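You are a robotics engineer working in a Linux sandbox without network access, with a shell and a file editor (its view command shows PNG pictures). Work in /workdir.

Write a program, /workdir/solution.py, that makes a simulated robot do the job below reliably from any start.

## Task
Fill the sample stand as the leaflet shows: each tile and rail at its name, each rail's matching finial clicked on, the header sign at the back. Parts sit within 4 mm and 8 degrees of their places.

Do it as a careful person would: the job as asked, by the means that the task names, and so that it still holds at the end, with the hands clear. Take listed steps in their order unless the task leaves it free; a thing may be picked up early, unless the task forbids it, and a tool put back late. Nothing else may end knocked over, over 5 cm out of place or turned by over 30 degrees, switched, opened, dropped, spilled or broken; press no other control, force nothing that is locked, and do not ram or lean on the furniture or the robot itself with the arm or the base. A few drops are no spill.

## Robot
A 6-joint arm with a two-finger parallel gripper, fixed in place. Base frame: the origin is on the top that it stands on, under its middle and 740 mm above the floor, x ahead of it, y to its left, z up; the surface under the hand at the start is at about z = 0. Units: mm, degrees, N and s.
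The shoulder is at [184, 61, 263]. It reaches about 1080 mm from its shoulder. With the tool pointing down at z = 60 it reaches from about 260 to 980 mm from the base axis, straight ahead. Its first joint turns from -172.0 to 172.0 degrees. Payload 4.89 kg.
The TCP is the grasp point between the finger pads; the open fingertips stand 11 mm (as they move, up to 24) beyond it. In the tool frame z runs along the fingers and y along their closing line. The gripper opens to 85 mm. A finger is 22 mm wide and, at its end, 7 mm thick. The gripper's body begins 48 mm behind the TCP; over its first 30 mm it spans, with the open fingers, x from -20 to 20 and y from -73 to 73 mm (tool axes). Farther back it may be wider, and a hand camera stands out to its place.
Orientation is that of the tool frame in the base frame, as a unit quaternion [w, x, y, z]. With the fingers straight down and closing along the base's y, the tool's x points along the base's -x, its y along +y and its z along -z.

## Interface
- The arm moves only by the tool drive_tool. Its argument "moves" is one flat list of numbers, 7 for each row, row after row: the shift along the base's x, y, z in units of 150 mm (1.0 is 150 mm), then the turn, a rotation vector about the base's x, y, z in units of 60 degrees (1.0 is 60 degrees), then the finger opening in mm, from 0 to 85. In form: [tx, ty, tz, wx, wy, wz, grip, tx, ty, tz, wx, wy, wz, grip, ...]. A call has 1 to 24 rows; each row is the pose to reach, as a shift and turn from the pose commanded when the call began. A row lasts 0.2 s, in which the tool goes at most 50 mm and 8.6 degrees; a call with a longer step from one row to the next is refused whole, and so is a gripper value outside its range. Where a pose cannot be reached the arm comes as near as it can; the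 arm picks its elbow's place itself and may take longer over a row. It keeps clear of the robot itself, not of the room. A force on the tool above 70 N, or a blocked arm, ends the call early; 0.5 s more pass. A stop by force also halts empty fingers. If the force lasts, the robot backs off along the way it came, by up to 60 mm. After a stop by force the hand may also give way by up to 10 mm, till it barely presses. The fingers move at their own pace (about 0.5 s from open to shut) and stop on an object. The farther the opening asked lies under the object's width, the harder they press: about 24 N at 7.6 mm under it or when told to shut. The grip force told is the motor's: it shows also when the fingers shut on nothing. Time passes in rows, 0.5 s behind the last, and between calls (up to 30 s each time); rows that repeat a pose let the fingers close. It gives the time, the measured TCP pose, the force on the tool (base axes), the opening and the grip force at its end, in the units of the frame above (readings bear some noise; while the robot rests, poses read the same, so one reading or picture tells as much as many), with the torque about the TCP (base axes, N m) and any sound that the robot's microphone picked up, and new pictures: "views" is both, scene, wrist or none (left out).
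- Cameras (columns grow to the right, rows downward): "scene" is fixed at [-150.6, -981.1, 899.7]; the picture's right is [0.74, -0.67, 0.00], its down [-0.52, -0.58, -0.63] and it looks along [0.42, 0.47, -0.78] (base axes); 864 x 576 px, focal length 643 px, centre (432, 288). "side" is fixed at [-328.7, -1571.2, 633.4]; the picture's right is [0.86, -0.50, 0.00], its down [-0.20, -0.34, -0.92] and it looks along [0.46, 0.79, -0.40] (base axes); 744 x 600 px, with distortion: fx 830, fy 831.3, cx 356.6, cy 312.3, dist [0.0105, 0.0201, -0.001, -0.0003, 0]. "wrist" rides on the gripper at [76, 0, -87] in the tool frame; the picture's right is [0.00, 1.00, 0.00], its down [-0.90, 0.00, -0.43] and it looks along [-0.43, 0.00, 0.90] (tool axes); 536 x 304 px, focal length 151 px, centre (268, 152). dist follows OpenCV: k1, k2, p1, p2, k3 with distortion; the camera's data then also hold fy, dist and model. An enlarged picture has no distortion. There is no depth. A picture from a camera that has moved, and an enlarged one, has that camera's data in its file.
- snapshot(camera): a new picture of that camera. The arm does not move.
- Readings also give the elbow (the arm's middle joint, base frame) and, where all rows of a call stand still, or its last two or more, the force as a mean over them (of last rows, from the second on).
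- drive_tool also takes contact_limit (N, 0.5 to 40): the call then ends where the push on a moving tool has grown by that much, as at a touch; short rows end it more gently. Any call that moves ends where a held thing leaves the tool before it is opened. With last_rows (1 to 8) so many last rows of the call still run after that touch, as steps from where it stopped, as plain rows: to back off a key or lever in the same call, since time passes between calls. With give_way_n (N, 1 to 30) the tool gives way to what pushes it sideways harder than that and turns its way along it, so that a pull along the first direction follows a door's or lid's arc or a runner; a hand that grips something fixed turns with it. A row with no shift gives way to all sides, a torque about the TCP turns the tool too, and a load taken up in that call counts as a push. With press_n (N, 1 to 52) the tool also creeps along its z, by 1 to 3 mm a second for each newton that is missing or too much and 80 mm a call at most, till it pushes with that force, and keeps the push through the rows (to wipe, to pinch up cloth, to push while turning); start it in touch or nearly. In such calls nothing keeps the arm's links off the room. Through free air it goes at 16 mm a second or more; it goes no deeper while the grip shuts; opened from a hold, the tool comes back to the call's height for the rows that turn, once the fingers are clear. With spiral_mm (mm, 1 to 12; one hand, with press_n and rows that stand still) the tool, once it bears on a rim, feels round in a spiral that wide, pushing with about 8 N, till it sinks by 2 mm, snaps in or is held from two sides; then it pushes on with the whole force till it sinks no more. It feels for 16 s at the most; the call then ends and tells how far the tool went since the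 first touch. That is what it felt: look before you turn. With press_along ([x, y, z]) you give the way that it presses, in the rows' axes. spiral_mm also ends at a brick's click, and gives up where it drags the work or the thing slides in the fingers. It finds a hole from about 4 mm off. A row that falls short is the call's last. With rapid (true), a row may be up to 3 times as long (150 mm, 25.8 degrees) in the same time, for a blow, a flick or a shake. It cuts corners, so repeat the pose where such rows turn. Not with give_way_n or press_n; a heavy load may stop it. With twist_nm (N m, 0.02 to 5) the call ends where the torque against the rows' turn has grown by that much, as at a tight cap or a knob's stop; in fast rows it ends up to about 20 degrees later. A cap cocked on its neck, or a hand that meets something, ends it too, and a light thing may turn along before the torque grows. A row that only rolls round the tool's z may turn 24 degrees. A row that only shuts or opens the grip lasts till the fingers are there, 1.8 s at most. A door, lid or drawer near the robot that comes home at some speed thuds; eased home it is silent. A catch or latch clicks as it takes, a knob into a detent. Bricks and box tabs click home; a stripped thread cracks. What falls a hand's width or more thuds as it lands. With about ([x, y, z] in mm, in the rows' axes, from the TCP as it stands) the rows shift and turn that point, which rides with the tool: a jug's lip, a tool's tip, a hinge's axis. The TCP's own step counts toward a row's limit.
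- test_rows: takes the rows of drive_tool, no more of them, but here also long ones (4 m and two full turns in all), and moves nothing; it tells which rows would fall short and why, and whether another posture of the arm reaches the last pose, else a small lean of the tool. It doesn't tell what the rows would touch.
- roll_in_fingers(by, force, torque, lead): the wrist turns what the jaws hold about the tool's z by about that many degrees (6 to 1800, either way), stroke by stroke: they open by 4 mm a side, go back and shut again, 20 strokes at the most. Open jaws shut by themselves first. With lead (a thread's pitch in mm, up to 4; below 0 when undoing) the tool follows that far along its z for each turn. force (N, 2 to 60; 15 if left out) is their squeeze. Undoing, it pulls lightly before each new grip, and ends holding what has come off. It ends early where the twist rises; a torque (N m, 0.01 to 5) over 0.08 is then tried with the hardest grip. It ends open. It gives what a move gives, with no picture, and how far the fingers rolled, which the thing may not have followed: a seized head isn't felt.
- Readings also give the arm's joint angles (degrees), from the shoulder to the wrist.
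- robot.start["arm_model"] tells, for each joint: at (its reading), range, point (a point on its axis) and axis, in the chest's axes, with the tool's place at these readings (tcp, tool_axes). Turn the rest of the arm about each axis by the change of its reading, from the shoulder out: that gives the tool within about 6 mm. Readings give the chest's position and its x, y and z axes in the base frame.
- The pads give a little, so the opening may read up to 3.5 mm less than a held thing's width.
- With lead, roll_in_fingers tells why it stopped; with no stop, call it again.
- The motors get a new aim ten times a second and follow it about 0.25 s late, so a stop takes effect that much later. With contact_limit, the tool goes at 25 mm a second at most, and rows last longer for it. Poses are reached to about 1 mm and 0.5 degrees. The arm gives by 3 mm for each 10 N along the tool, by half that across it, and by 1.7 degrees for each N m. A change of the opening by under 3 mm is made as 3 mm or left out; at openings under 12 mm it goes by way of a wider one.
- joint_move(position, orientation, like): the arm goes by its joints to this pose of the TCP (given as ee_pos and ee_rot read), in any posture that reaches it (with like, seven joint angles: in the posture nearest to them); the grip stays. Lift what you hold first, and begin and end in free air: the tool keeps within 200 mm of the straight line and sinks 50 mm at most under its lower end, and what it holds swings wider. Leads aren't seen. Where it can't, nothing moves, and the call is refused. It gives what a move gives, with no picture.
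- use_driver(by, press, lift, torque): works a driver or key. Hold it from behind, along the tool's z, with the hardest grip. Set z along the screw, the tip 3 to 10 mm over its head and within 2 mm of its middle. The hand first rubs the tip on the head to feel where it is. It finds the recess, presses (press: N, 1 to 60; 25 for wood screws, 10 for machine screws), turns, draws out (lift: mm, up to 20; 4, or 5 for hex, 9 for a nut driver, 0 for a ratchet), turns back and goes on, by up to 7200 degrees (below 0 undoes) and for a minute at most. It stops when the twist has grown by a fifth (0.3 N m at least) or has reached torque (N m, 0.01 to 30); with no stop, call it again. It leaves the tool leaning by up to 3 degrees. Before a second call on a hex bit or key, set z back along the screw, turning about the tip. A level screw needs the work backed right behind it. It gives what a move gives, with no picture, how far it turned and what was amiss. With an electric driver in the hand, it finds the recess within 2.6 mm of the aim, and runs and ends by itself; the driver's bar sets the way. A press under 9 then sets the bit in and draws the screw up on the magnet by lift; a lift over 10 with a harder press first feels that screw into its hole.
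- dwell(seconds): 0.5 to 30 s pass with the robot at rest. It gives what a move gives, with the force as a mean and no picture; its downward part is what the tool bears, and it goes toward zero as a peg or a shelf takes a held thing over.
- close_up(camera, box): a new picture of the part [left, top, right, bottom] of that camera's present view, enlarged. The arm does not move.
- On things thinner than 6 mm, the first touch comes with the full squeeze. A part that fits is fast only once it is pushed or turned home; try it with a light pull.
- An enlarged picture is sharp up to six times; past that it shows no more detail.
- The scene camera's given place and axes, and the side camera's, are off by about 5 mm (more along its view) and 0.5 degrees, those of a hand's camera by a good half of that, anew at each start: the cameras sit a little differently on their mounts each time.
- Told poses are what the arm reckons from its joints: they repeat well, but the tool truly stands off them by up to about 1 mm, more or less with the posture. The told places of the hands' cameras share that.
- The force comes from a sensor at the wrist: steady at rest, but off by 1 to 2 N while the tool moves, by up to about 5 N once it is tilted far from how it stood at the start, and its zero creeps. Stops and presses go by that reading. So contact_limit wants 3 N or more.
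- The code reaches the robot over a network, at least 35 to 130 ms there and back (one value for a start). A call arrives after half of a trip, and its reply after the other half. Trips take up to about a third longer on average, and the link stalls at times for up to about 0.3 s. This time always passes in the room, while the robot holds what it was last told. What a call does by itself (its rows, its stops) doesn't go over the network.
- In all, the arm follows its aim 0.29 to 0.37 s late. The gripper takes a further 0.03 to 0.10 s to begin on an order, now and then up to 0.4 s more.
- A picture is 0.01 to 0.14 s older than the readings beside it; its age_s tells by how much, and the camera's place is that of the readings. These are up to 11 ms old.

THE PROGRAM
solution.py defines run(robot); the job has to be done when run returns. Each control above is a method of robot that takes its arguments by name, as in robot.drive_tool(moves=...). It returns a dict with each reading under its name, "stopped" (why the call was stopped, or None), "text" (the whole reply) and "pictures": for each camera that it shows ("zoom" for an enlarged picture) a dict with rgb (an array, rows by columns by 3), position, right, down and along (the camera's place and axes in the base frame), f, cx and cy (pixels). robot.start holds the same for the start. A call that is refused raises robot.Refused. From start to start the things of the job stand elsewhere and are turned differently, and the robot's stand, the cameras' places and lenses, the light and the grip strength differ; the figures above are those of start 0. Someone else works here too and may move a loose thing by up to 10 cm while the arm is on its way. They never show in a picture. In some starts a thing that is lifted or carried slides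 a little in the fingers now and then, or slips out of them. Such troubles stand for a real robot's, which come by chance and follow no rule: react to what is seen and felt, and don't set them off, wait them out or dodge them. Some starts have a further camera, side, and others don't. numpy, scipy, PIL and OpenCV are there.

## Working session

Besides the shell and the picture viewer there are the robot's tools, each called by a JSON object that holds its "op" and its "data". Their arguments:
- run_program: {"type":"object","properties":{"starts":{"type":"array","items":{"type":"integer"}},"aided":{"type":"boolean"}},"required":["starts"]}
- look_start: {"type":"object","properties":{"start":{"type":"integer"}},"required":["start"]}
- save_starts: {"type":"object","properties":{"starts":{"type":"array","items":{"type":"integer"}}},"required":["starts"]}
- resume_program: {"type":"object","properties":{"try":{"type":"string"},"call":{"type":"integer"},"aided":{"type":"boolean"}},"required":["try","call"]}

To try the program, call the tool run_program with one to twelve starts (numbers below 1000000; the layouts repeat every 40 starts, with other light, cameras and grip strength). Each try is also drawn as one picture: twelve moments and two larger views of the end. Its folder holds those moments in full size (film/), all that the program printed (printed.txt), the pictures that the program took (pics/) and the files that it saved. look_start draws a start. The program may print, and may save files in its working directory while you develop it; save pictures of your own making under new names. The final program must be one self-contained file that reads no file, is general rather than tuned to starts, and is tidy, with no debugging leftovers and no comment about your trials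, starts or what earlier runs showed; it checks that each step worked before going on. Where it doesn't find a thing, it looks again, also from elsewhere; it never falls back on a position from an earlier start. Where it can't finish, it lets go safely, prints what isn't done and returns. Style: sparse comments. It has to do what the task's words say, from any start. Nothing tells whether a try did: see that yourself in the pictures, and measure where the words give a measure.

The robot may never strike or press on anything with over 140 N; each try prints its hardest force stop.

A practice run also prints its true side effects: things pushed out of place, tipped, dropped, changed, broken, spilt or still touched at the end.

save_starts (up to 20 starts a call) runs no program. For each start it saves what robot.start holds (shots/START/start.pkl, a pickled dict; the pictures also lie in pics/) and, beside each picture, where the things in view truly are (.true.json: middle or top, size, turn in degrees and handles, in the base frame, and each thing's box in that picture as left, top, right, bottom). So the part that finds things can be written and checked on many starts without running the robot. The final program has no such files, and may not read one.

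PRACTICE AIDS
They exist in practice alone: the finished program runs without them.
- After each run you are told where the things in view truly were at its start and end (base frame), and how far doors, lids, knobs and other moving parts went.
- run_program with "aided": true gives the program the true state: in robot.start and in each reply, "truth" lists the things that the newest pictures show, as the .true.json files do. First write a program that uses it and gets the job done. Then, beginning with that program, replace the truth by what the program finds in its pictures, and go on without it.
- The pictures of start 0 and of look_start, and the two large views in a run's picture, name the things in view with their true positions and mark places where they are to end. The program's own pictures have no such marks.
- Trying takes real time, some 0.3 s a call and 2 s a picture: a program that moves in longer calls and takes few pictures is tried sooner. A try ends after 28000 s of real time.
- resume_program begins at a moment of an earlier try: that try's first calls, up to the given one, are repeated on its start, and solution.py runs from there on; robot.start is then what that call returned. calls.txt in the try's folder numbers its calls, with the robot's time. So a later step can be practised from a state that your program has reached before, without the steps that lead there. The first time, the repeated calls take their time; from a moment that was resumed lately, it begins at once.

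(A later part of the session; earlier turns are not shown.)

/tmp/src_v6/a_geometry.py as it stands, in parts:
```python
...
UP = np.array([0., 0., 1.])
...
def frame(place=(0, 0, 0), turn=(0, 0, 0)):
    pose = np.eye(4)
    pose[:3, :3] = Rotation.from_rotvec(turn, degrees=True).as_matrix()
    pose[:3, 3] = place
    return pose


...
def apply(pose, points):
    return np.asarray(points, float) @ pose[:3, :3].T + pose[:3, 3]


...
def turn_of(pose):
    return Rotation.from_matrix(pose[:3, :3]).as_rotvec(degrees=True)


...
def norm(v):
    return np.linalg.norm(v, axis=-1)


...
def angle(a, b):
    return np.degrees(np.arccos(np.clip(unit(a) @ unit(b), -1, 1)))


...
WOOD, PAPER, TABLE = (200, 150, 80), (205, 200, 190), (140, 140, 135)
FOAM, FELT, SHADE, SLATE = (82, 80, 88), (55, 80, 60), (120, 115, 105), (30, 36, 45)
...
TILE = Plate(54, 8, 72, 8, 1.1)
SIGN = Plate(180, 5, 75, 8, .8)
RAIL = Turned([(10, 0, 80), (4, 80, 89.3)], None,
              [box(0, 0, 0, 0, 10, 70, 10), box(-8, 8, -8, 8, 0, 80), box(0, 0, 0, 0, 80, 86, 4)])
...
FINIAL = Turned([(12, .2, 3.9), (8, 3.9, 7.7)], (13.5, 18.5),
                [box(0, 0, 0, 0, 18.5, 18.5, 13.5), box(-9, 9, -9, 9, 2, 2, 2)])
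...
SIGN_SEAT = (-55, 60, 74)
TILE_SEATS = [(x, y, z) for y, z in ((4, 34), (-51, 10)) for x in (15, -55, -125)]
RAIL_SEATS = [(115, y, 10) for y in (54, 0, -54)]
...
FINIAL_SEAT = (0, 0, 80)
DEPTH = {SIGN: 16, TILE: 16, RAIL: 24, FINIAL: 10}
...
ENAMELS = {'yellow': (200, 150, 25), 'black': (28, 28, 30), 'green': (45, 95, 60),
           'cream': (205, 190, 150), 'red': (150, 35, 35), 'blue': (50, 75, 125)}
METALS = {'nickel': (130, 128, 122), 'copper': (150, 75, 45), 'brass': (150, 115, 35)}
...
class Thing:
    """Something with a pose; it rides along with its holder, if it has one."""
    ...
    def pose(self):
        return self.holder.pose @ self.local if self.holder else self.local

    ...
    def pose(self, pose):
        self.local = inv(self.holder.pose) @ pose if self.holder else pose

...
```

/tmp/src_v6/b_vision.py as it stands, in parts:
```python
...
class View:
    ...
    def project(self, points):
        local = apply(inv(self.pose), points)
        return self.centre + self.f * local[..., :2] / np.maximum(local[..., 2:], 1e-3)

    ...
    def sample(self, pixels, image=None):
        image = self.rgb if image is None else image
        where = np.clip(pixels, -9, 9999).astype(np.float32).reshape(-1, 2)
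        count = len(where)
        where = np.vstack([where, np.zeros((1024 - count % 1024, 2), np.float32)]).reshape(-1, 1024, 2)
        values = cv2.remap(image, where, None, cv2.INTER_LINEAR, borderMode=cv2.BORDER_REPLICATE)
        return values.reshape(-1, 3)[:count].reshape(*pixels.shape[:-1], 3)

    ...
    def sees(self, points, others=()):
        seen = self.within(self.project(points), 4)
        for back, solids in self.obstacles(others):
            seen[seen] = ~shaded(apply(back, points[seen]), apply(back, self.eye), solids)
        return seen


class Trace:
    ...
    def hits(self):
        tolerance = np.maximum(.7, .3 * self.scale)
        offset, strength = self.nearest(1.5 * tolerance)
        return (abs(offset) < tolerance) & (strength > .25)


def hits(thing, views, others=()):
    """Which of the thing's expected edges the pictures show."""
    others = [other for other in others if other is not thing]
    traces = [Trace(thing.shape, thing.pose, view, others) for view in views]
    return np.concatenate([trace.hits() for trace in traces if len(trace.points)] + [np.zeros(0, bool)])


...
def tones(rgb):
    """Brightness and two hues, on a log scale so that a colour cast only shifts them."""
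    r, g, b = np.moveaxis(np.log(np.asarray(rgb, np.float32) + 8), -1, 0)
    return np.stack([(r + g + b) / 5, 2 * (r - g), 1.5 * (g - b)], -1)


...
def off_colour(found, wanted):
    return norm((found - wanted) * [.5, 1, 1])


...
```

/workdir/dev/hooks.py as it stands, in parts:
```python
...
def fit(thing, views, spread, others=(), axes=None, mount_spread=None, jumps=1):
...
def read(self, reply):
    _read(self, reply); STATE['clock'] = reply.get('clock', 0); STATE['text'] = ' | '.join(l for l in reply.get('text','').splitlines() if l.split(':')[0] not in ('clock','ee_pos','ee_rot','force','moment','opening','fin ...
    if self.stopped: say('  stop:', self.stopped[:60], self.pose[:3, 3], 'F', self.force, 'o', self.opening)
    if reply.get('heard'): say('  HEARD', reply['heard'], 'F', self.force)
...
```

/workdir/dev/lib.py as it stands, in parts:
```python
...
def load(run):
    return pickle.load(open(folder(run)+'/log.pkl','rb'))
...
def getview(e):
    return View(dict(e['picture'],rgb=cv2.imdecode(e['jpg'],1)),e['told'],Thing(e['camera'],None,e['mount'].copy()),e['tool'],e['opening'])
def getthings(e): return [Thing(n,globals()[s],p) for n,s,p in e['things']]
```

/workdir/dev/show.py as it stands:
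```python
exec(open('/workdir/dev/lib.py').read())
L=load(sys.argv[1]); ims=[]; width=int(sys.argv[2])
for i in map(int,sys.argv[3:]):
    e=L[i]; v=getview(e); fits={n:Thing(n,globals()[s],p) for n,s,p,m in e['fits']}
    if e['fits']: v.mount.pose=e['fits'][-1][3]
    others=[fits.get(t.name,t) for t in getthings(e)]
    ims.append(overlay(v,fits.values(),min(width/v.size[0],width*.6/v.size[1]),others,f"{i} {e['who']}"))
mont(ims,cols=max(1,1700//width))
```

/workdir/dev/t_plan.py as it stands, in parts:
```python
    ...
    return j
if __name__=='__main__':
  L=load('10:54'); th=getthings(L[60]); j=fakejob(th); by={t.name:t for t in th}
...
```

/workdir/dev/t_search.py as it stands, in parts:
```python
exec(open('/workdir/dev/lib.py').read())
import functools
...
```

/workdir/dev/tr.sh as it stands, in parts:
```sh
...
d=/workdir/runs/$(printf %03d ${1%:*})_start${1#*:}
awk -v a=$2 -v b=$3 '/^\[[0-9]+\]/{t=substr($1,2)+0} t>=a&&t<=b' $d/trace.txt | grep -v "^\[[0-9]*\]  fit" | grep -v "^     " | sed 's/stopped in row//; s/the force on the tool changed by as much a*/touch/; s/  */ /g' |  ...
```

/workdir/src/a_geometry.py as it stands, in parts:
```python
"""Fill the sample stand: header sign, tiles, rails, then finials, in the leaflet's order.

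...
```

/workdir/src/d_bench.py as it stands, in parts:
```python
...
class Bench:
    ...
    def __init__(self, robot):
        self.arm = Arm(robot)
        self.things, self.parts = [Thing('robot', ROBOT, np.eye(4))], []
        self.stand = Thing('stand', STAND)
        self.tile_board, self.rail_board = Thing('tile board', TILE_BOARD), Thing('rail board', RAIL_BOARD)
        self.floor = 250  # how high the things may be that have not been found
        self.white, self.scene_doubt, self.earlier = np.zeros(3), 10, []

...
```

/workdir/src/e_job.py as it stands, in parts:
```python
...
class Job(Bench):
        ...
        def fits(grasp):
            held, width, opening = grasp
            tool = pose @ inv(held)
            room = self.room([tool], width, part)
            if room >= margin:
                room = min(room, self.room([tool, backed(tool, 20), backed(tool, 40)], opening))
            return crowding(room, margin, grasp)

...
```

View /workdir/runs/026_start86/film.png

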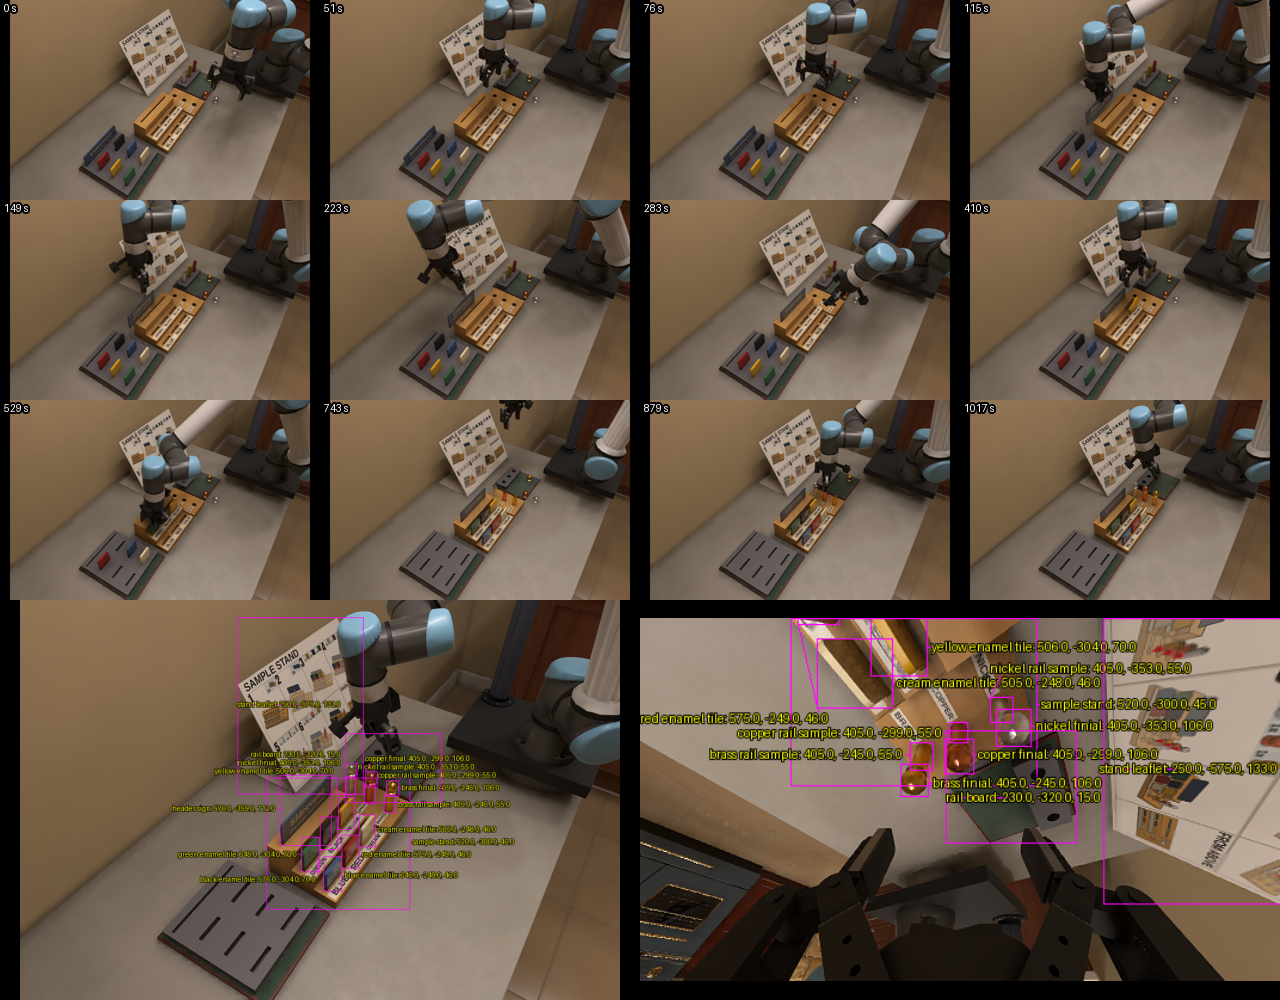

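```bash
cd /workdir; python dev/show.py 26:83 840 41 92 93 94; cp /tmp/o.png /tmp/o1.png;  python dev/show.py 26:80 840 43 44 45 46
```

```text
(no output)
```

View /tmp/o1.png

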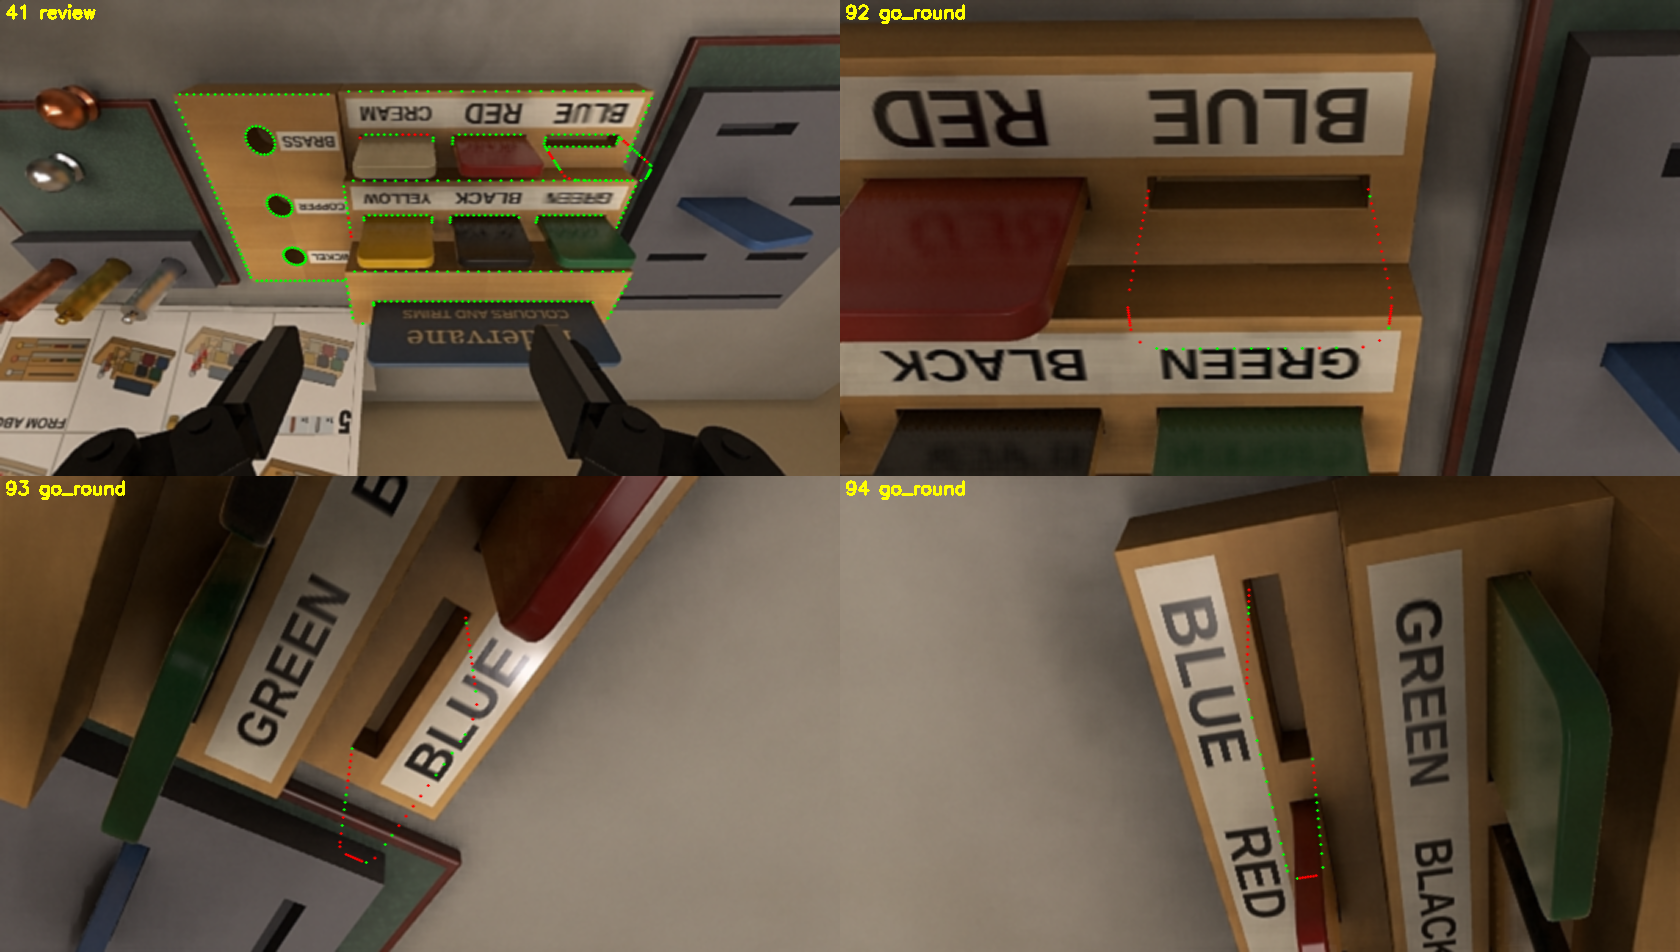

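View /tmp/o.png

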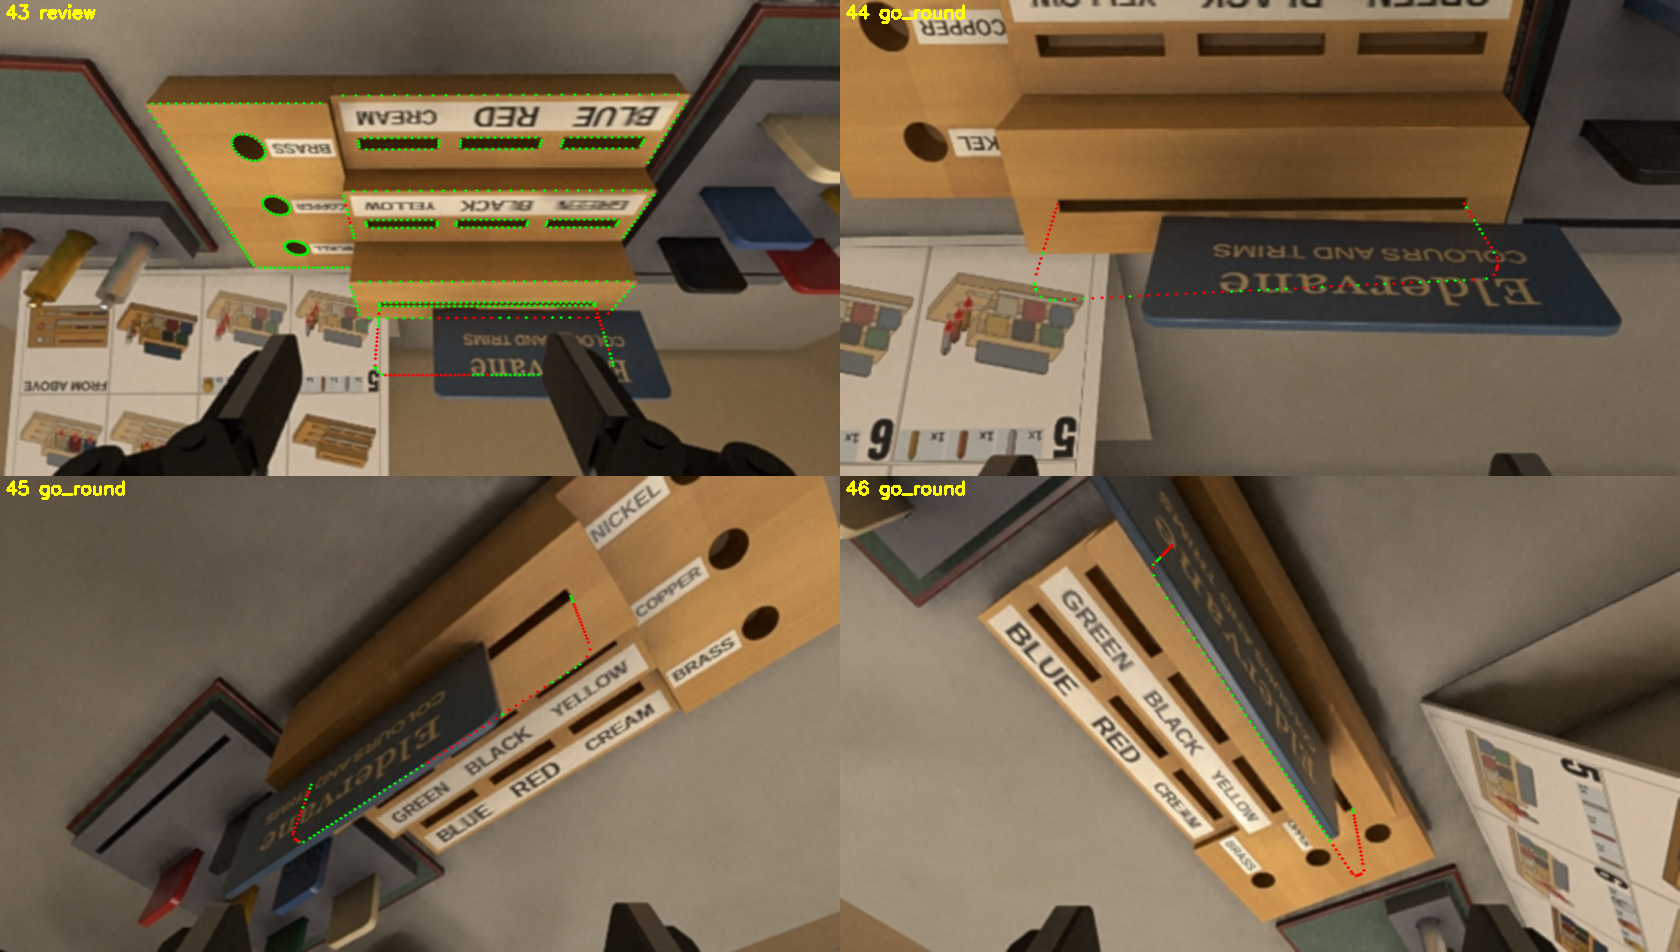

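```bash
cd /workdir; sed -n 268,360p src/b_vision.py; cat dev/lib.py; ls runs | awk -F_ '{print $1}' | uniq -c | tail -14
```

```text
class Changes:
    """Half-size maps of what is new in a view, as against the known things and the earlier views of the same spots.

    odds tells where the tone is more like the wanted one than like what was there, edges where there are new edges.
    """

    def __init__(self, view, tone, things, earlier):
        self.view, size = view, view.size[::-1] // 2
        pixels = 2 * grid(*map(range, size))[:, ::-1]
        rays = unit(np.c_[(pixels - view.centre) / view.f, np.ones(len(pixels))]) @ view.pose[:3, :3].T
        depths = [entry(apply(back, view.eye), rays @ back[:3, :3].T, solids) for back, solids in view.obstacles(things)]
        depths = np.array(depths + [view.eye[2] / np.maximum(-rays[:, 2], .1)])
        plain = np.array([False] + [thing.shape in HOLDERS for thing in things] + [True])[depths.argmin(0)].reshape(size)
        self.depth = depths.min(0).reshape(size)
        points = view.eye + rays.reshape(*size, 3) * (self.depth[..., None] - 1)
        rgb, levels = cv2.pyrDown(view.rgb)[:size[0], :size[1]], np.rint(points[..., 2] / 4)
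        found, novelty = tones(rgb), np.zeros(size)
        for level in np.unique(levels[plain]):
            same = plain & (levels == level)
            novelty[same] = off_colour(found[same], np.median(found[same], 0))
        known = contours(3 * points[..., 2:].repeat(3, 2), plain) / 2
        for thing in things:
            if thing.shape in BERTHS:
                slot = gap(apply(inv(thing.pose), points.reshape(-1, 3)), BERTHS[thing.shape]).reshape(size) < 3
                known[slot], novelty[slot] = 1, 0
        for old, old_things in earlier:
            seen, before = plain.copy(), old.sample(old.project(points))
            seen[plain] = old.sees(points[plain], old_things)
            novelty[seen] = np.minimum(novelty, off_colour(found, tones(before)))[seen]
            known = np.maximum(known, contours(before, seen))
        self.odds = plain * np.clip(np.log((novelty ** 2 + .05 ** 2) / (off_colour(found, tone) ** 2 / 3 + .12 ** 2)), -1, 1)
        self.scale = view.f / 2 / np.median(self.depth)
        known = cv2.dilate(np.float32(known), np.ones((2 * int(1.2 * self.scale + 1) + 1,) * 2))
        edges = contours(rgb, plain)
        self.edges = np.float32(np.maximum(edges - 1.2 * known, .3 * edges))

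    def soften(self, blur):
        """Spread the maps over about so many mm."""
        width = blur * self.scale
        edges = cv2.dilate(self.edges, cv2.getStructuringElement(cv2.MORPH_ELLIPSE, (2 * int(width + 1) + 1,) * 2))
        self.soft = cv2.GaussianBlur(np.float32(np.dstack([edges - .2, self.odds])), (0, 0), width / 2)

    def read(self, points, layers):
        """The soft maps' values at points in the camera's frame, or 0 where they are hidden; the last holds the odds."""
        pixels = (self.view.centre + 1 + self.view.f * points[..., :2] / np.maximum(points[..., 2:], 1)) / 2
        column, row = np.moveaxis(np.clip(pixels, 0, self.view.size // 2 - 1).astype(int), -1, 0)
        shown = self.view.within(2 * pixels) & (norm(points) < self.depth[row, column] + 3)
        return self.soft[row, column, layers] * shown


@functools.cache
def outlines(shape):
    """For sights at every tenth degree of bearing and height: edge samples round the shape's middle, and its area."""
    edges, areas = [], []
    for turn in Rotation.from_euler('ZY', grid(range(0, 360, 10), range(0, 181, 10)) + .1, degrees=True).as_matrix():
        found = shape.edges(shape.middle + 250 * turn[:, 2]) - [*shape.middle, 0, 0, 0]
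        spacing = np.minimum(norm(found[:, :3] - np.roll(found[:, :3], 1, 0)), 3.5)
        lengths = np.cumsum(spacing * norm(np.cross(found[:, 3:], turn[:, 2])))
        edges.append(found[np.searchsorted(lengths, np.linspace(.01, .99, 40) * lengths[-1])])
        areas.append(cv2.contourArea(cv2.convexHull(np.float32(shape.hull @ turn[:, :2]))))
    return np.float32(edges), np.array(areas) / max(areas)


class Search:
    """Random trials for the pose of a part that lies anyhow."""

    def __init__(self, part, views, things, earlier):
        self.shape, self.views, self.things = part.shape, views, [thing for thing in things if thing is not part]
        self.maps = [Changes(view, part.tone, self.things, [] if part.shape is FINIAL else earlier) for view in views]
        self.size = min(part.shape.height / 70, 1)

    def score(self, places, turns, blur):
        """How well each trial's outline lies on new edges, and its face on the part's tone."""
        total, (edges, areas) = 0, outlines(self.shape)
        for changes in self.maps:
            changes.soften(blur * self.size)
            back = inv(changes.view.pose)
            middles, axes = np.float32(apply(back, places))[:, None], np.float32(back[:3, :3] @ turns).transpose(0, 2, 1)
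            x, y, z = (axes * -unit(middles)).sum(2).T
            bearing, height = np.rint(np.degrees([np.arctan2(y, x), np.arccos(z.clip(-1, 1))]) / 10).astype(int)
            sight = bearing % 36 * 19 + height
            points, along = middles + edges[sight, :, :3] @ axes, edges[sight, :, 3:] @ axes
            step = along[..., :2] - points[..., :2] * along[..., 2:] / points[..., 2:]
            layers = np.rint(np.arctan2(step[..., 1], step[..., 0]) * 8 / np.pi + 4).astype(int) % 8
            total += changes.read(points, layers).mean(1) * (1 + areas[sight])
            if self.shape is not FINIAL:
                face = middles + np.float32(self.shape.core[::2] - self.shape.middle) @ axes
                total += .4 * areas[sight] * changes.read(face, -1).mean(1)
        return total / len(self.maps)

    def merit(self, pose):
import sys,pickle,json,glob,time
exec(''.join(open(f).read() for f in sorted(glob.glob('/workdir/src/*.py'))))
from PIL import Image
np.set_printoptions(precision=2,suppress=True,linewidth=160)
def overlay(view,things,scale=2,others=(),label=''):
    im=cv2.resize(np.clip(view.rgb,0,255).astype(np.uint8),None,fx=scale,fy=scale,interpolation=cv2.INTER_CUBIC)
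    for t in things:
        tr=Trace(t.shape,t.pose,view,[o for o in others if o is not t and o.name!=t.name])
        if not len(tr.points): continue
        for p,h in zip(tr.pixels,tr.hits()):
            cv2.circle(im,tuple(int(v) for v in np.rint(((p+.5)*scale-.5)*16)),14,(0,255,0) if h else (255,0,0),-1,cv2.LINE_AA,4)
    cv2.putText(im,str(label),(5,18),0,.6,(255,255,0),2)
    return im
def mont(ims,name='/tmp/o.png',cols=2):
    H=max(i.shape[0] for i in ims);W=max(i.shape[1] for i in ims)
    M=np.zeros((H*((len(ims)+cols-1)//cols),W*cols,3),np.uint8)
    for k,i in enumerate(ims): M[(k//cols)*H:(k//cols)*H+i.shape[0],(k%cols)*W:(k%cols)*W+i.shape[1]]=i
    Image.fromarray(M).save(name)
def desc(p): return f'{p[:3,3]} yaw {yaw_of(p):.2f} up {np.degrees(p[:2,2])}'
def load(run):
    return pickle.load(open(folder(run)+'/log.pkl','rb'))
def folder(run):
    run=str(run)
    if ':' in run:
        a,b=run.split(':'); return f'/workdir/runs/{int(a):03d}_start{b}'
    return glob.glob(f'/workdir/runs/{int(run):03d}_*')[0]
def getview(e):
    return View(dict(e['picture'],rgb=cv2.imdecode(e['jpg'],1)),e['told'],Thing(e['camera'],None,e['mount'].copy()),e['tool'],e['opening'])
def getthings(e): return [Thing(n,globals()[s],p) for n,s,p in e['things']]
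      2 012
      8 013
      6 014
      1 016
      4 017
      2 018
     12 019
      6 020
     10 021
      1 022
      1 023
      1 024
      4 025
     12 026
```

```bash
cd /workdir; cat > dev/t_sits.py <<'E'
exec(open('/workdir/dev/lib.py').read())
import re as _re
NAMES=['header sign']+[f'{c} tile' for c in ENAMELS]+[f'{m} rail' for m in METALS]
SEAT=dict(zip(NAMES,[SIGN_SEAT]+TILE_SEATS+RAIL_SEATS))
def true_of(e,name):
    for t in e['truth'] or []:
        if all(w in t['name'] for w in name.split()): return np.array(t['centre'])
def cases(f):
    L=pickle.load(open(f+'/log.pkl','rb')); tr=open(f+'/trace.txt').read()
    white=np.array(_re.findall(r'calibrated True.*white \[(.*?)\]',tr)[0].split(),float)
    named=_re.findall(r"named (.*)",tr)[0]
    tone={n:np.array(t.split(),float)+white for n,t in _re.findall(r"'(\w+ \w+) \[.*?\] \[(.*?)\]'",named)}
    berth={n:np.array(t.split(),float) for n,t in _re.findall(r"'(\w+ \w+) \[(.*?)\] \[.*?\]'",named)}
    for m,rgb in METALS.items(): tone[m+' finial']=tones(rgb)+white
    lines=tr.splitlines(); groups=[]
    for i,l in enumerate(lines):
        m=_re.search(r'fit sits (\w+ \w+) v\[(.*?)\]',l)
        if not m: continue
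        nxt=next(x for x in lines[i:] if _re.search(r'\] sits ',x))
        idx=[int(k) for k in m[2].split(',')]; name=m[1]
        hold=_re.search(r'\] sits \w+ \w+ (.*?) (True|False)',nxt)[1]
        t=_re.search(r'TRUE \[(.*?)\] yaw \S+ tilt (\d+)',nxt)
        groups.append((idx,name,hold,t,'real'))
    seen=set()
    for idx,name,hold,t,_ in list(groups):
        if hold=='stand' and tuple(idx) not in seen and L[idx[0]]['who']=='review':
            seen.add(tuple(idx))
            there={n for n,s,p in L[idx[0]]['things'] if norm(p[:2,3]-apply([q for a,b,q in L[idx[0]]['things'] if a=='stand'][0],SEAT.get(n,(9e3,0,0)))[:2])<30}
            groups+=[(idx,n,'stand',None,'empty') for n in NAMES if n not in there and n!=name]
    for idx,name,hold,t,kind in groups:
        e=L[idx[-1]]; things=getthings(e); fits={n:p for k in idx for n,s,p,m in L[k]['fits']}
        by={x.name:x for x in things}
        for n in ('stand','tile board','rail board'):
            if n in fits: by[n].pose=fits[n]
        if hold not in by: continue
        shape={'sign':SIGN,'tile':TILE,'rail':RAIL,'finial':FINIAL}[name.split()[1]]
        place=SEAT[name] if hold=='stand' else FINIAL_SEAT if shape is FINIAL else (*berth[name],11)
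        sock=Thing(name,shape,by[hold].pose@frame(place))
        if kind=='real' and shape is SIGN and abs(fits[name][2,2])<.5: sock.pose=fits[name]
        if kind=='real':
            if not t: continue
            c=np.array(t[1].split(','),float); mid=sock.middle-(UP*2.5 if shape is FINIAL else 0)
            label=norm(c-mid)<4.5
        else: label=False
        yield dict(run=f[-12:],idx=idx,name=name,hold=hold,label=label,kind=kind,views=[getview(L[k]) for k in idx],others=[x for x in things if x.name!=name],sock=sock,tone=tone[name],white=white,holder=by[hold])
if __name__=='__main__':
    out=[]
    for f in sys.argv[2:]:
        try:
            for c in cases(f):
                s=c['sock']; trial=Thing(s.name,s.shape,s.pose.copy())
                spread=np.array([.5,.5,1.2,1.5,1.5,.4*isinstance(s.shape,Plate)])+(np.array([.5,.5,0,0,0,0]) if len(c['idx'])==3 else 0)
                up=c['holder'].pose[:3,2]; mouth=s.middle+(((s.hull-s.middle)@up).min()+DEPTH[s.shape])*up
                sup=fit(trial,c['views'],spread,c['others'],frame(mouth,turn_of(c['holder'].pose)))
                pts=apply(trial.pose,s.shape.core)
                found=[tones(v.sample(v.project(pts)))[v.sees(pts,c['others'])] for v in c['views']]
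                out.append({**{k:c[k] for k in ('run','idx','name','hold','label','kind','tone','white')},'sup':sup,'found':found,'tilt':angle(trial.pose[:3,2],s.pose[:3,2]),'shift':trial.middle-s.middle})
        except Exception as ex: print(f,repr(ex))
    pickle.dump(out,open(sys.argv[1],'wb'))
E
time (python dev/t_sits.py /tmp/s0.pkl runs/026* runs/013* runs/020* & python dev/t_sits.py /tmp/s1.pkl runs/021* runs/019* runs/014* runs/017*; wait)
```

```text
real	3m5.696s
user	5m52.340s
sys	0m2.448s
```

```bash
cd /workdir; cat > /tmp/an.py <<'E'
exec(open('/workdir/dev/lib.py').read())
D=pickle.load(open('/tmp/s0.pkl','rb'))+pickle.load(open('/tmp/s1.pkl','rb'))
print(len(D),sum(d['label'] for d in D))
for d in D:
    f=np.vstack(d['found']); d['n']=len(f)
    d['off']=off_colour(np.median(f,0),d['tone']) if len(f) else np.nan
    bg=[WOOD,PAPER] if d['hold']=='stand' else [FOAM,FELT]
    own=off_colour(f,d['tone']); 
    d['near']=(own<.35).mean() if len(f) else np.nan
    d['q']=np.quantile(own,.75) if len(f) else np.nan
P=lambda a:np.round(np.nanpercentile(a,[0,1,5,50,95,99,100]),2) if len(a) else None
for name in sorted({d['name'] for d in D}):
    for lab in (True,False):
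        S=[d for d in D if d['name']==name and d['label']==lab]
        if S: print(f'{name:14}',lab,len(S),'sup',P([d['sup'] for d in S]),'off',P([d['off'] for d in S]))
print('false but supported')
for d in D:
    if not d['label'] and d['sup']>(.38 if len(d['idx'])==3 else .48): print(d['run'],d['idx'],d['name'],d['hold'],d['kind'],*[f"{k} {d[k]:.2f}" for k in ('sup','off','q','tilt')],d['n'])
print('true but weak')
for d in D:
    if d['label'] and d['sup']<.6: print(d['run'],d['idx'],d['name'],d['hold'],d['kind'],*[f"{k} {d[k]:.2f}" for k in ('sup','off','q','tilt')],d['n'])
E
python /tmp/an.py | cut -c1-170 | head -120
```

```text
2430 1405
black tile     True 138 sup [0.53 0.57 0.64 0.81 0.93 0.94 0.94] off [0.09 0.11 0.15 0.45 0.57 0.59 0.6 ]
black tile     False 62 sup [0.05 0.11 0.24 0.3  0.37 0.42 0.48] off [0.09 0.19 1.15 1.19 1.27 1.43 1.46]
blue tile      True 136 sup [0.65 0.68 0.76 0.86 0.93 0.94 0.94] off [0.04 0.07 0.1  0.19 0.66 0.7  0.72]
blue tile      False 93 sup [0.11 0.11 0.18 0.43 0.55 0.68 0.71] off [0.07 0.26 0.48 1.57 1.91 1.93 1.94]
brass finial   True 125 sup [0.5  0.53 0.58 0.71 0.92 0.92 0.93] off [0.2  0.21 0.22 0.3  0.44 0.46 0.47]
brass finial   False 4 sup [0.17 0.17 0.18 0.24 0.3  0.31 0.31] off [0.99 1.   1.02 1.27 1.45 1.46 1.46]
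brass rail     True 2 sup [0.85 0.85 0.85 0.89 0.93 0.93 0.93] off [0.56 0.57 0.58 0.79 1.   1.02 1.02]
brass rail     False 163 sup [0.07 0.09 0.11 0.23 0.94 0.95 0.95] off [0.03 0.18 0.4  0.72 1.14 1.45 1.51]
copper finial  True 138 sup [0.39 0.42 0.47 0.66 0.92 0.93 0.95] off [0.27 0.27 0.29 0.37 0.46 0.47 0.48]
copper finial  False 17 sup [0.08 0.08 0.08 0.21 0.32 0.38 0.39] off [0.56 0.58 0.65 0.78 1.22 1.22 1.22]
copper rail    True 3 sup [0.48 0.49 0.5  0.59 0.6  0.6  0.6 ] off [0.89 0.89 0.89 0.89 1.   1.01 1.01]
copper rail    False 165 sup [0.07 0.1  0.13 0.26 0.94 0.95 0.96] off [0.02 0.03 0.46 0.63 1.   1.28 1.47]
cream tile     True 138 sup [0.56 0.6  0.68 0.86 0.94 0.94 0.94] off [0.04 0.05 0.05 0.15 0.63 0.72 0.78]
cream tile     False 67 sup [0.17 0.18 0.29 0.41 0.5  0.51 0.52] off [0.38 0.39 0.67 0.83 1.27 1.37 1.4 ]
green tile     True 138 sup [0.6  0.61 0.72 0.87 0.93 0.94 0.94] off [0.01 0.19 0.27 0.39 0.77 0.82 0.86]
green tile     False 72 sup [0.17 0.25 0.3  0.4  0.51 0.56 0.59] off [0.53 0.6  0.66 1.43 1.8  1.82 1.82]
header sign    True 159 sup [0.6  0.64 0.72 0.88 0.95 0.95 0.95] off [0.04 0.04 0.05 0.34 0.52 0.56 0.6 ]
header sign    False 81 sup [0.   0.   0.   0.15 0.84 0.9  0.95] off [0.08 0.12 0.27 0.47 0.71 1.03 1.24]
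nickel finial  True 136 sup [0.36 0.41 0.48 0.65 0.9  0.94 0.94] off [0.18 0.2  0.21 0.28 0.38 0.43 0.47]
nickel finial  False 18 sup [0.18 0.18 0.19 0.27 0.39 0.42 0.43] off [0.07 0.07 0.08 0.25 0.33 0.39 0.4 ]
nickel rail    True 12 sup [0.36 0.36 0.4  0.58 0.91 0.92 0.92] off [0.56 0.56 0.56 0.73 0.82 0.84 0.85]
nickel rail    False 155 sup [0.06 0.08 0.11 0.26 0.94 0.95 0.95] off [0.03 0.12 0.15 0.31 1.   1.05 1.06]
red tile       True 138 sup [0.59 0.64 0.75 0.87 0.94 0.95 0.96] off [0.16 0.17 0.26 0.58 1.27 1.35 1.36]
red tile       False 67 sup [0.19 0.23 0.29 0.36 0.41 0.43 0.45] off [1.21 1.29 1.44 1.77 1.93 2.03 2.23]
yellow tile    True 142 sup [0.73 0.74 0.8  0.9  0.94 0.95 0.95] off [0.01 0.03 0.13 0.4  1.06 1.34 1.5 ]
yellow tile    False 61 sup [0.21 0.21 0.25 0.33 0.48 0.52 0.56] off [0.19 0.19 0.2  1.05 1.17 1.5  1.96]
false but supported
026_start157 [65] nickel rail stand real sup 0.91 off 0.95 q 1.05 tilt 0.01 28
026_start157 [69] copper rail stand real sup 0.93 off 0.99 q 1.08 tilt 0.06 28
026_start157 [87] brass rail stand real sup 0.85 off 1.17 q 1.61 tilt 0.18 28
/026_start80 [44, 45, 46] header sign stand real sup 0.45 off 0.66 q 0.86 tilt 4.82 99
/026_start80 [76] nickel rail stand real sup 0.95 off 0.49 q 0.82 tilt 0.06 28
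/026_start80 [88] copper rail stand real sup 0.91 off 0.98 q 1.07 tilt 0.29 28
/026_start80 [92] brass rail stand real sup 0.95 off 0.58 q 0.69 tilt 0.13 28
/026_start80 [119, 120, 121] header sign stand real sup 0.45 off 0.67 q 0.87 tilt 4.96 99
/026_start81 [32] header sign stand real sup 0.73 off 0.38 q 0.68 tilt 4.78 34
/026_start81 [264] blue tile stand real sup 0.53 off 0.07 q 0.10 tilt 0.46 36
/026_start81 [268] nickel rail stand real sup 0.89 off 0.97 q 1.00 tilt 0.26 28
/026_start81 [272] copper rail stand real sup 0.93 off 0.94 q 1.00 tilt 0.12 28
/026_start81 [284] brass rail stand real sup 0.89 off 0.59 q 0.98 tilt 0.08 28
/026_start82 [71] nickel rail stand real sup 0.88 off 0.98 q 1.01 tilt 0.10 28
/026_start82 [75] copper rail stand real sup 0.90 off 0.86 q 0.96 tilt 0.18 28
/026_start82 [77] brass rail rail board real sup 0.73 off 0.03 q 0.25 tilt 0.51 32
/026_start82 [81] brass rail stand real sup 0.92 off 0.70 q 0.89 tilt 0.45 28
/026_start83 [41] blue tile stand real sup 0.71 off 1.63 q 1.91 tilt 2.48 36
/026_start83 [57] nickel rail stand real sup 0.93 off 0.40 q 0.70 tilt 0.03 28
/026_start83 [61] copper rail stand real sup 0.93 off 0.86 q 0.92 tilt 0.45 28
/026_start83 [65] brass rail stand real sup 0.93 off 0.63 q 0.84 tilt 0.10 28
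/026_start83 [95] blue tile stand real sup 0.68 off 1.63 q 1.94 tilt 2.34 36
/026_start83 [19] green tile stand empty sup 0.50 off 1.42 q 1.55 tilt 2.37 30
/026_start83 [19] blue tile stand empty sup 0.52 off 1.93 q 2.01 tilt 2.77 36
/026_start84 [284] nickel rail stand real sup 0.83 off 0.79 q 0.93 tilt 0.24 28
/026_start84 [288] copper rail stand real sup 0.95 off 0.86 q 0.98 tilt 0.25 28
/026_start84 [292] brass rail stand real sup 0.87 off 0.63 q 0.87 tilt 0.33 28
/026_start84 [310, 311] brass rail stand real sup 0.76 off 0.75 q 0.96 tilt 0.68 56
/026_start84 [312, 313] brass rail stand real sup 0.78 off 0.78 q 0.98 tilt 0.72 56
/026_start84 [314, 315] brass rail stand real sup 0.76 off 0.74 q 0.93 tilt 0.60 56
/026_start85 [70] nickel rail stand real sup 0.85 off 0.78 q 0.88 tilt 0.36 28
/026_start85 [74] copper rail stand real sup 0.95 off 0.44 q 0.86 tilt 0.29 28
/026_start85 [78] brass rail stand real sup 0.94 off 0.53 q 0.69 tilt 0.13 28
/026_start86 [71] nickel rail stand real sup 0.91 off 0.97 q 1.00 tilt 0.12 28
/026_start86 [73] copper rail rail board real sup 0.86 off 0.05 q 0.22 tilt 0.52 32
/026_start86 [77] copper rail stand real sup 0.92 off 0.78 q 0.87 tilt 0.33 28
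/026_start86 [79] brass rail rail board real sup 0.87 off 0.05 q 0.21 tilt 0.58 32
/026_start86 [83] brass rail stand real sup 0.91 off 0.62 q 0.82 tilt 0.26 28
/026_start86 [34] blue tile stand empty sup 0.50 off 1.75 q 1.90 tilt 1.37 30
/026_start87 [30] header sign tile board real sup 0.56 off 0.43 q 0.45 tilt 5.71 36
/026_start87 [83] nickel rail stand real sup 0.89 off 0.94 q 0.99 tilt 0.20 28
/026_start87 [85] copper rail rail board real sup 0.60 off 0.03 q 0.22 tilt 0.44 32
/026_start87 [97] copper rail stand real sup 0.86 off 0.91 q 1.06 tilt 0.40 28
/026_start87 [101] brass rail stand real sup 0.92 off 0.61 q 0.85 tilt 0.40 28
/026_start88 [118] nickel rail stand real sup 0.84 off 0.52 q 0.66 tilt 0.09 26
/026_start88 [122] copper rail stand real sup 0.93 off 0.87 q 0.95 tilt 0.28 28
/026_start88 [134] brass rail stand real sup 0.86 off 0.57 q 0.90 tilt 0.10 28
/026_start88 [25] yellow tile stand empty sup 0.56 off 1.19 q 1.42 tilt 2.62 30
/026_start88 [25] black tile stand empty sup 0.48 off 1.20 q 1.28 tilt 0.93 36
/026_start88 [25] green tile stand empty sup 0.59 off 1.46 q 1.60 tilt 1.10 36
/026_start88 [33] yellow tile stand empty sup 0.50 off 1.20 q 1.44 tilt 2.46 30
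/026_start88 [33] blue tile stand empty sup 0.55 off 1.93 q 1.99 tilt 1.72 36
/026_start89 [68] nickel rail stand real sup 0.94 off 0.95 q 0.96 tilt 0.22 28
/026_start89 [70] copper rail rail board real sup 0.78 off 0.03 q 0.23 tilt 0.99 32
/026_start89 [82] copper rail stand real sup 0.80 off 0.48 q 1.01 tilt 0.25 28
/026_start89 [86] brass rail stand real sup 0.94 off 0.65 q 0.82 tilt 0.20 28
/026_start89 [23] blue tile stand empty sup 0.48 off 1.63 q 1.99 tilt 1.99 36
/026_start91 [75] nickel rail stand real sup 0.92 off 0.97 q 1.02 tilt 0.15 28
/026_start91 [79] copper rail stand real sup 0.96 off 0.89 q 0.97 tilt 0.18 28
/026_start91 [94] brass rail stand real sup 0.94 off 0.56 q 0.85 tilt 0.18 28
/026_start91 [23] blue tile stand empty sup 0.57 off 1.91 q 1.96 tilt 1.77 36
/013_start40 [74] nickel rail stand real sup 0.89 off 0.50 q 0.81 tilt 0.02 28
/013_start40 [78] copper rail stand real sup 0.91 off 0.55 q 0.85 tilt 0.13 28
/013_start40 [82] brass rail stand real sup 0.93 off 0.64 q 0.73 tilt 0.04 28
/013_start53 [38] header sign stand real sup 0.80 off 0.39 q 0.45 tilt 1.23 35
/013_start53 [89] nickel rail stand real sup 0.90 off 1.03 q 1.07 tilt 0.33 28
/013_start53 [93] copper rail stand real sup 0.92 off 1.35 q 1.50 tilt 0.15 28
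/013_start53 [97] brass rail stand real sup 0.92 off 1.23 q 1.53 tilt 0.66 28
/013_start54 [50] nickel rail stand real sup 0.95 off 1.00 q 1.01 tilt 0.14 28
/013_start54 [54] copper rail stand real sup 0.93 off 0.88 q 1.03 tilt 0.04 28
/013_start54 [58] brass rail stand real sup 0.92 off 0.72 q 0.95 tilt 0.10 28
/013_start58 [24] header sign stand real sup 0.81 off 0.08 q 0.15 tilt 0.30 36
/013_start58 [52] nickel rail stand real sup 0.91 off 1.05 q 1.06 tilt 0.44 28
/013_start58 [56] copper rail stand real sup 0.94 off 1.12 q 1.19 tilt 0.25 28
/013_start58 [60] brass rail stand real sup 0.91 off 1.10 q 1.31 tilt 0.29 28
/013_start66 [23] header sign stand real sup 0.76 off 0.13 q 0.18 tilt 0.78 36
/013_start66 [51] nickel rail stand real sup 0.92 off 0.94 q 0.98 tilt 0.33 28
/013_start66 [55] copper rail stand real sup 0.94 off 0.96 q 1.07 tilt 0.31 28
/013_start66 [59] brass rail stand real sup 0.89 off 0.77 q 1.01 tilt 0.13 28
/013_start74 [61] nickel rail stand real sup 0.89 off 1.05 q 1.07 tilt 0.31 28
/013_start74 [67] copper rail stand real sup 0.85 off 1.07 q 1.19 tilt 0.37 28
/013_start74 [71] brass rail stand real sup 0.87 off 1.19 q 1.42 tilt 0.36 28
/013_start76 [53] nickel rail stand real sup 0.91 off 1.02 q 1.04 tilt 0.30 28
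/013_start76 [57] copper rail stand real sup 0.91 off 0.98 q 1.12 tilt 0.09 28
/013_start76 [61] brass rail stand real sup 0.90 off 1.00 q 1.22 tilt 0.37 28
/013_start76 [28] blue tile stand empty sup 0.53 off 1.64 q 1.94 tilt 2.64 36
/013_start79 [76] nickel rail stand real sup 0.92 off 0.58 q 0.85 tilt 0.16 28
/013_start79 [80] copper rail stand real sup 0.92 off 0.49 q 0.82 tilt 0.10 28
/020_start50 [51] nickel rail stand real sup 0.92 off 0.46 q 0.83 tilt 0.37 28
/020_start50 [55] copper rail stand real sup 0.95 off 0.54 q 0.89 tilt 0.10 28
/020_start50 [59] brass rail stand real sup 0.91 off 0.52 q 0.68 tilt 0.16 28
/020_start50 [21] blue tile stand empty sup 0.49 off 1.35 q 1.65 tilt 2.03 30Traceback (most recent call last):
  File "/tmp/an.py", line 21, in <module>
    if d['label'] and d['sup']<.6: print(d['run'],d['idx'],d['name'],d['hold'],d['kind'],*[f"{k} {d[k]:.2f}" for k in ('sup','off','q','tilt')],d['n'])
                                   ~~~~~^^^^^^^^^^^^^^^^^^^^^^^^^^^^^^^^^^^^^^^^^^^^^^^^^^^^^^^^^^^^^^^^^^^^^^^^^^^^^^^^^^^^^^^^^^^^^^^^^^^^^^^^^^^^^^^
BrokenPipeError: [Errno 32] Broken pipe
```

```bash
cd /workdir; python - <<'E'
s=open('dev/t_sits.py').read()
s=s.replace("mid=sock.middle-(UP*2.5 if shape is FINIAL else 0)","mid=sock.middle-(UP*2.5 if shape is FINIAL else UP*-5 if shape is RAIL else 0)")
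s=s.replace("                pts=apply(trial.pose,s.shape.core)\n","                pts=apply(trial.pose,s.shape.core)\n                bare,cov=(hits(c['holder'],c['views'],c['others']+x) for x in ([],[trial]))\n")
s=s.replace("'sup':sup,","'sup':sup,'hid':len(bare)-len(cov),'thr':bare.sum()-cov.sum(),'base':cov.mean() if len(cov) else 0,")
open('dev/t_sits.py','w').write(s)
E
time (python dev/t_sits.py /tmp/s0.pkl runs/026* runs/013* runs/020* & python dev/t_sits.py /tmp/s1.pkl runs/021* runs/019* runs/014* runs/017*; wait)
cat > /tmp/an.py <<'E'
exec(open('/workdir/dev/lib.py').read())
D=pickle.load(open('/tmp/s0.pkl','rb'))+pickle.load(open('/tmp/s1.pkl','rb'))
print(len(D),sum(d['label'] for d in D))
for d in D:
    f=np.vstack(d['found']); d['n']=len(f)
    d['off']=off_colour(np.median(f,0),d['tone']) if len(f) else np.nan
    d['t']=d['thr']/(d['hid']+3); d['k']=d['name'].split()[1]
P=lambda a:np.round(np.nanpercentile(a,[0,1,5,50,95,99,100]),2) if len(a) else None
for name in sorted({d['k'] for d in D}):
    for lab in (True,False):
        S=[d for d in D if d['k']==name and d['label']==lab and 'board' not in d['hold']]
        if S: print(f'{name:7}',lab,len(S),'sup',P([d['sup'] for d in S]),'t',P([d['t'] for d in S]),'hid',np.percentile([d['hid'] for d in S],[0,5,50]))
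show=lambda d:print(d['run'],d['idx'],d['name'],d['hold'],d['kind'],*[f"{k} {d[k]:.2f}" for k in ('sup','t','off','tilt')],d['hid'])
print('false but supported')
for d in D:
    if not d['label'] and d['sup']>(.38 if len(d['idx'])==3 else .48) and d['t']<.75: show(d)
print('true but weak')
for d in D:
    if d['label'] and d['sup']-d['t']<.1: show(d)
E
python /tmp/an.py | cut -c1-170 | head -90
```

```text
2430 1599
finial  True 399 sup [0.36 0.42 0.49 0.69 0.91 0.93 0.95] t [0.1  0.12 0.15 0.25 0.38 0.47 0.53] hid [47. 55. 91.]
finial  False 39 sup [0.08 0.08 0.11 0.22 0.39 0.41 0.43] t [0.1  0.11 0.12 0.48 0.79 0.84 0.87] hid [48. 49. 57.]
rail    True 204 sup [0.36 0.46 0.59 0.91 0.95 0.95 0.96] t [0.   0.05 0.06 0.24 0.42 0.5  0.66] hid [11.   13.15 15.  ]
rail    False 269 sup [0.06 0.08 0.11 0.2  0.32 0.47 0.59] t [0.16 0.26 0.3  0.84 0.88 0.88 0.88] hid [14. 14. 20.]
sign    True 118 sup [0.6  0.63 0.7  0.85 0.95 0.95 0.95] t [0.05 0.05 0.09 0.19 0.28 0.34 0.45] hid [ 43.  62. 126.]
sign    False 52 sup [0.04 0.05 0.11 0.2  0.87 0.92 0.95] t [0.09 0.09 0.13 0.23 0.97 0.98 0.98] hid [39.  52.9 63. ]
tile    True 821 sup [0.53 0.6  0.7  0.87 0.94 0.94 0.96] t [0.   0.04 0.08 0.25 0.44 0.53 0.62] hid [13. 15. 36.]
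tile    False 404 sup [0.05 0.21 0.27 0.36 0.5  0.57 0.71] t [0.   0.12 0.36 0.88 0.9  0.9  0.95] hid [12. 13. 21.]
false but supported
/026_start80 [44, 45, 46] header sign stand real sup 0.45 t 0.41 off 0.66 tilt 4.82 174
/026_start80 [119, 120, 121] header sign stand real sup 0.45 t 0.37 off 0.67 tilt 4.96 172
/026_start81 [32] header sign stand real sup 0.73 t 0.13 off 0.38 tilt 4.78 64
/026_start81 [264] blue tile stand real sup 0.53 t 0.00 off 0.07 tilt 0.46 14
/026_start87 [30] header sign tile board real sup 0.56 t 0.56 off 0.43 tilt 5.71 6
/026_start88 [25] black tile stand empty sup 0.48 t 0.58 off 1.20 tilt 0.93 21
/026_start88 [25] green tile stand empty sup 0.59 t 0.62 off 1.46 tilt 1.10 23
/013_start53 [38] header sign stand real sup 0.80 t 0.16 off 0.39 tilt 1.23 40
/013_start58 [24] header sign stand real sup 0.81 t 0.14 off 0.08 tilt 0.30 39
/013_start66 [23] header sign stand real sup 0.76 t 0.20 off 0.13 tilt 0.78 43
/014_start79 [102] header sign stand empty sup 0.95 t 0.18 off 0.30 tilt 0.44 62
/014_start79 [141] header sign stand empty sup 0.89 t 0.23 off 0.30 tilt 0.45 62
/014_start79 [147] header sign stand empty sup 0.88 t 0.17 off 0.29 tilt 0.41 62
/014_start79 [251, 252] header sign stand empty sup 0.86 t 0.27 off 0.28 tilt 0.53 131
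/014_start79 [380, 381] header sign stand empty sup 0.84 t 0.26 off 0.45 tilt 3.47 142
/017_start79 [369, 370] nickel rail stand empty sup 0.48 t 0.37 off 0.80 tilt 1.22 35
/017_start79 [457] copper rail stand empty sup 0.59 t 0.31 off 0.95 tilt 1.31 23
/017_start79 [594] copper rail stand empty sup 0.48 t 0.29 off 0.96 tilt 0.75 21
true but weak
/026_start87 [126, 127] copper finial copper rail real sup 0.42 t 0.39 off 0.36 tilt 0.72 119
/017_start79 [136] copper rail stand real sup 0.48 t 0.42 off 1.01 tilt 1.36 23
/017_start79 [137] nickel rail stand real sup 0.36 t 0.39 off 0.74 tilt 0.71 20
/017_start79 [592, 593] nickel rail stand real sup 0.46 t 0.50 off 0.85 tilt 0.82 35
real	3m45.720s
user	7m4.520s
sys	0m2.560s
```

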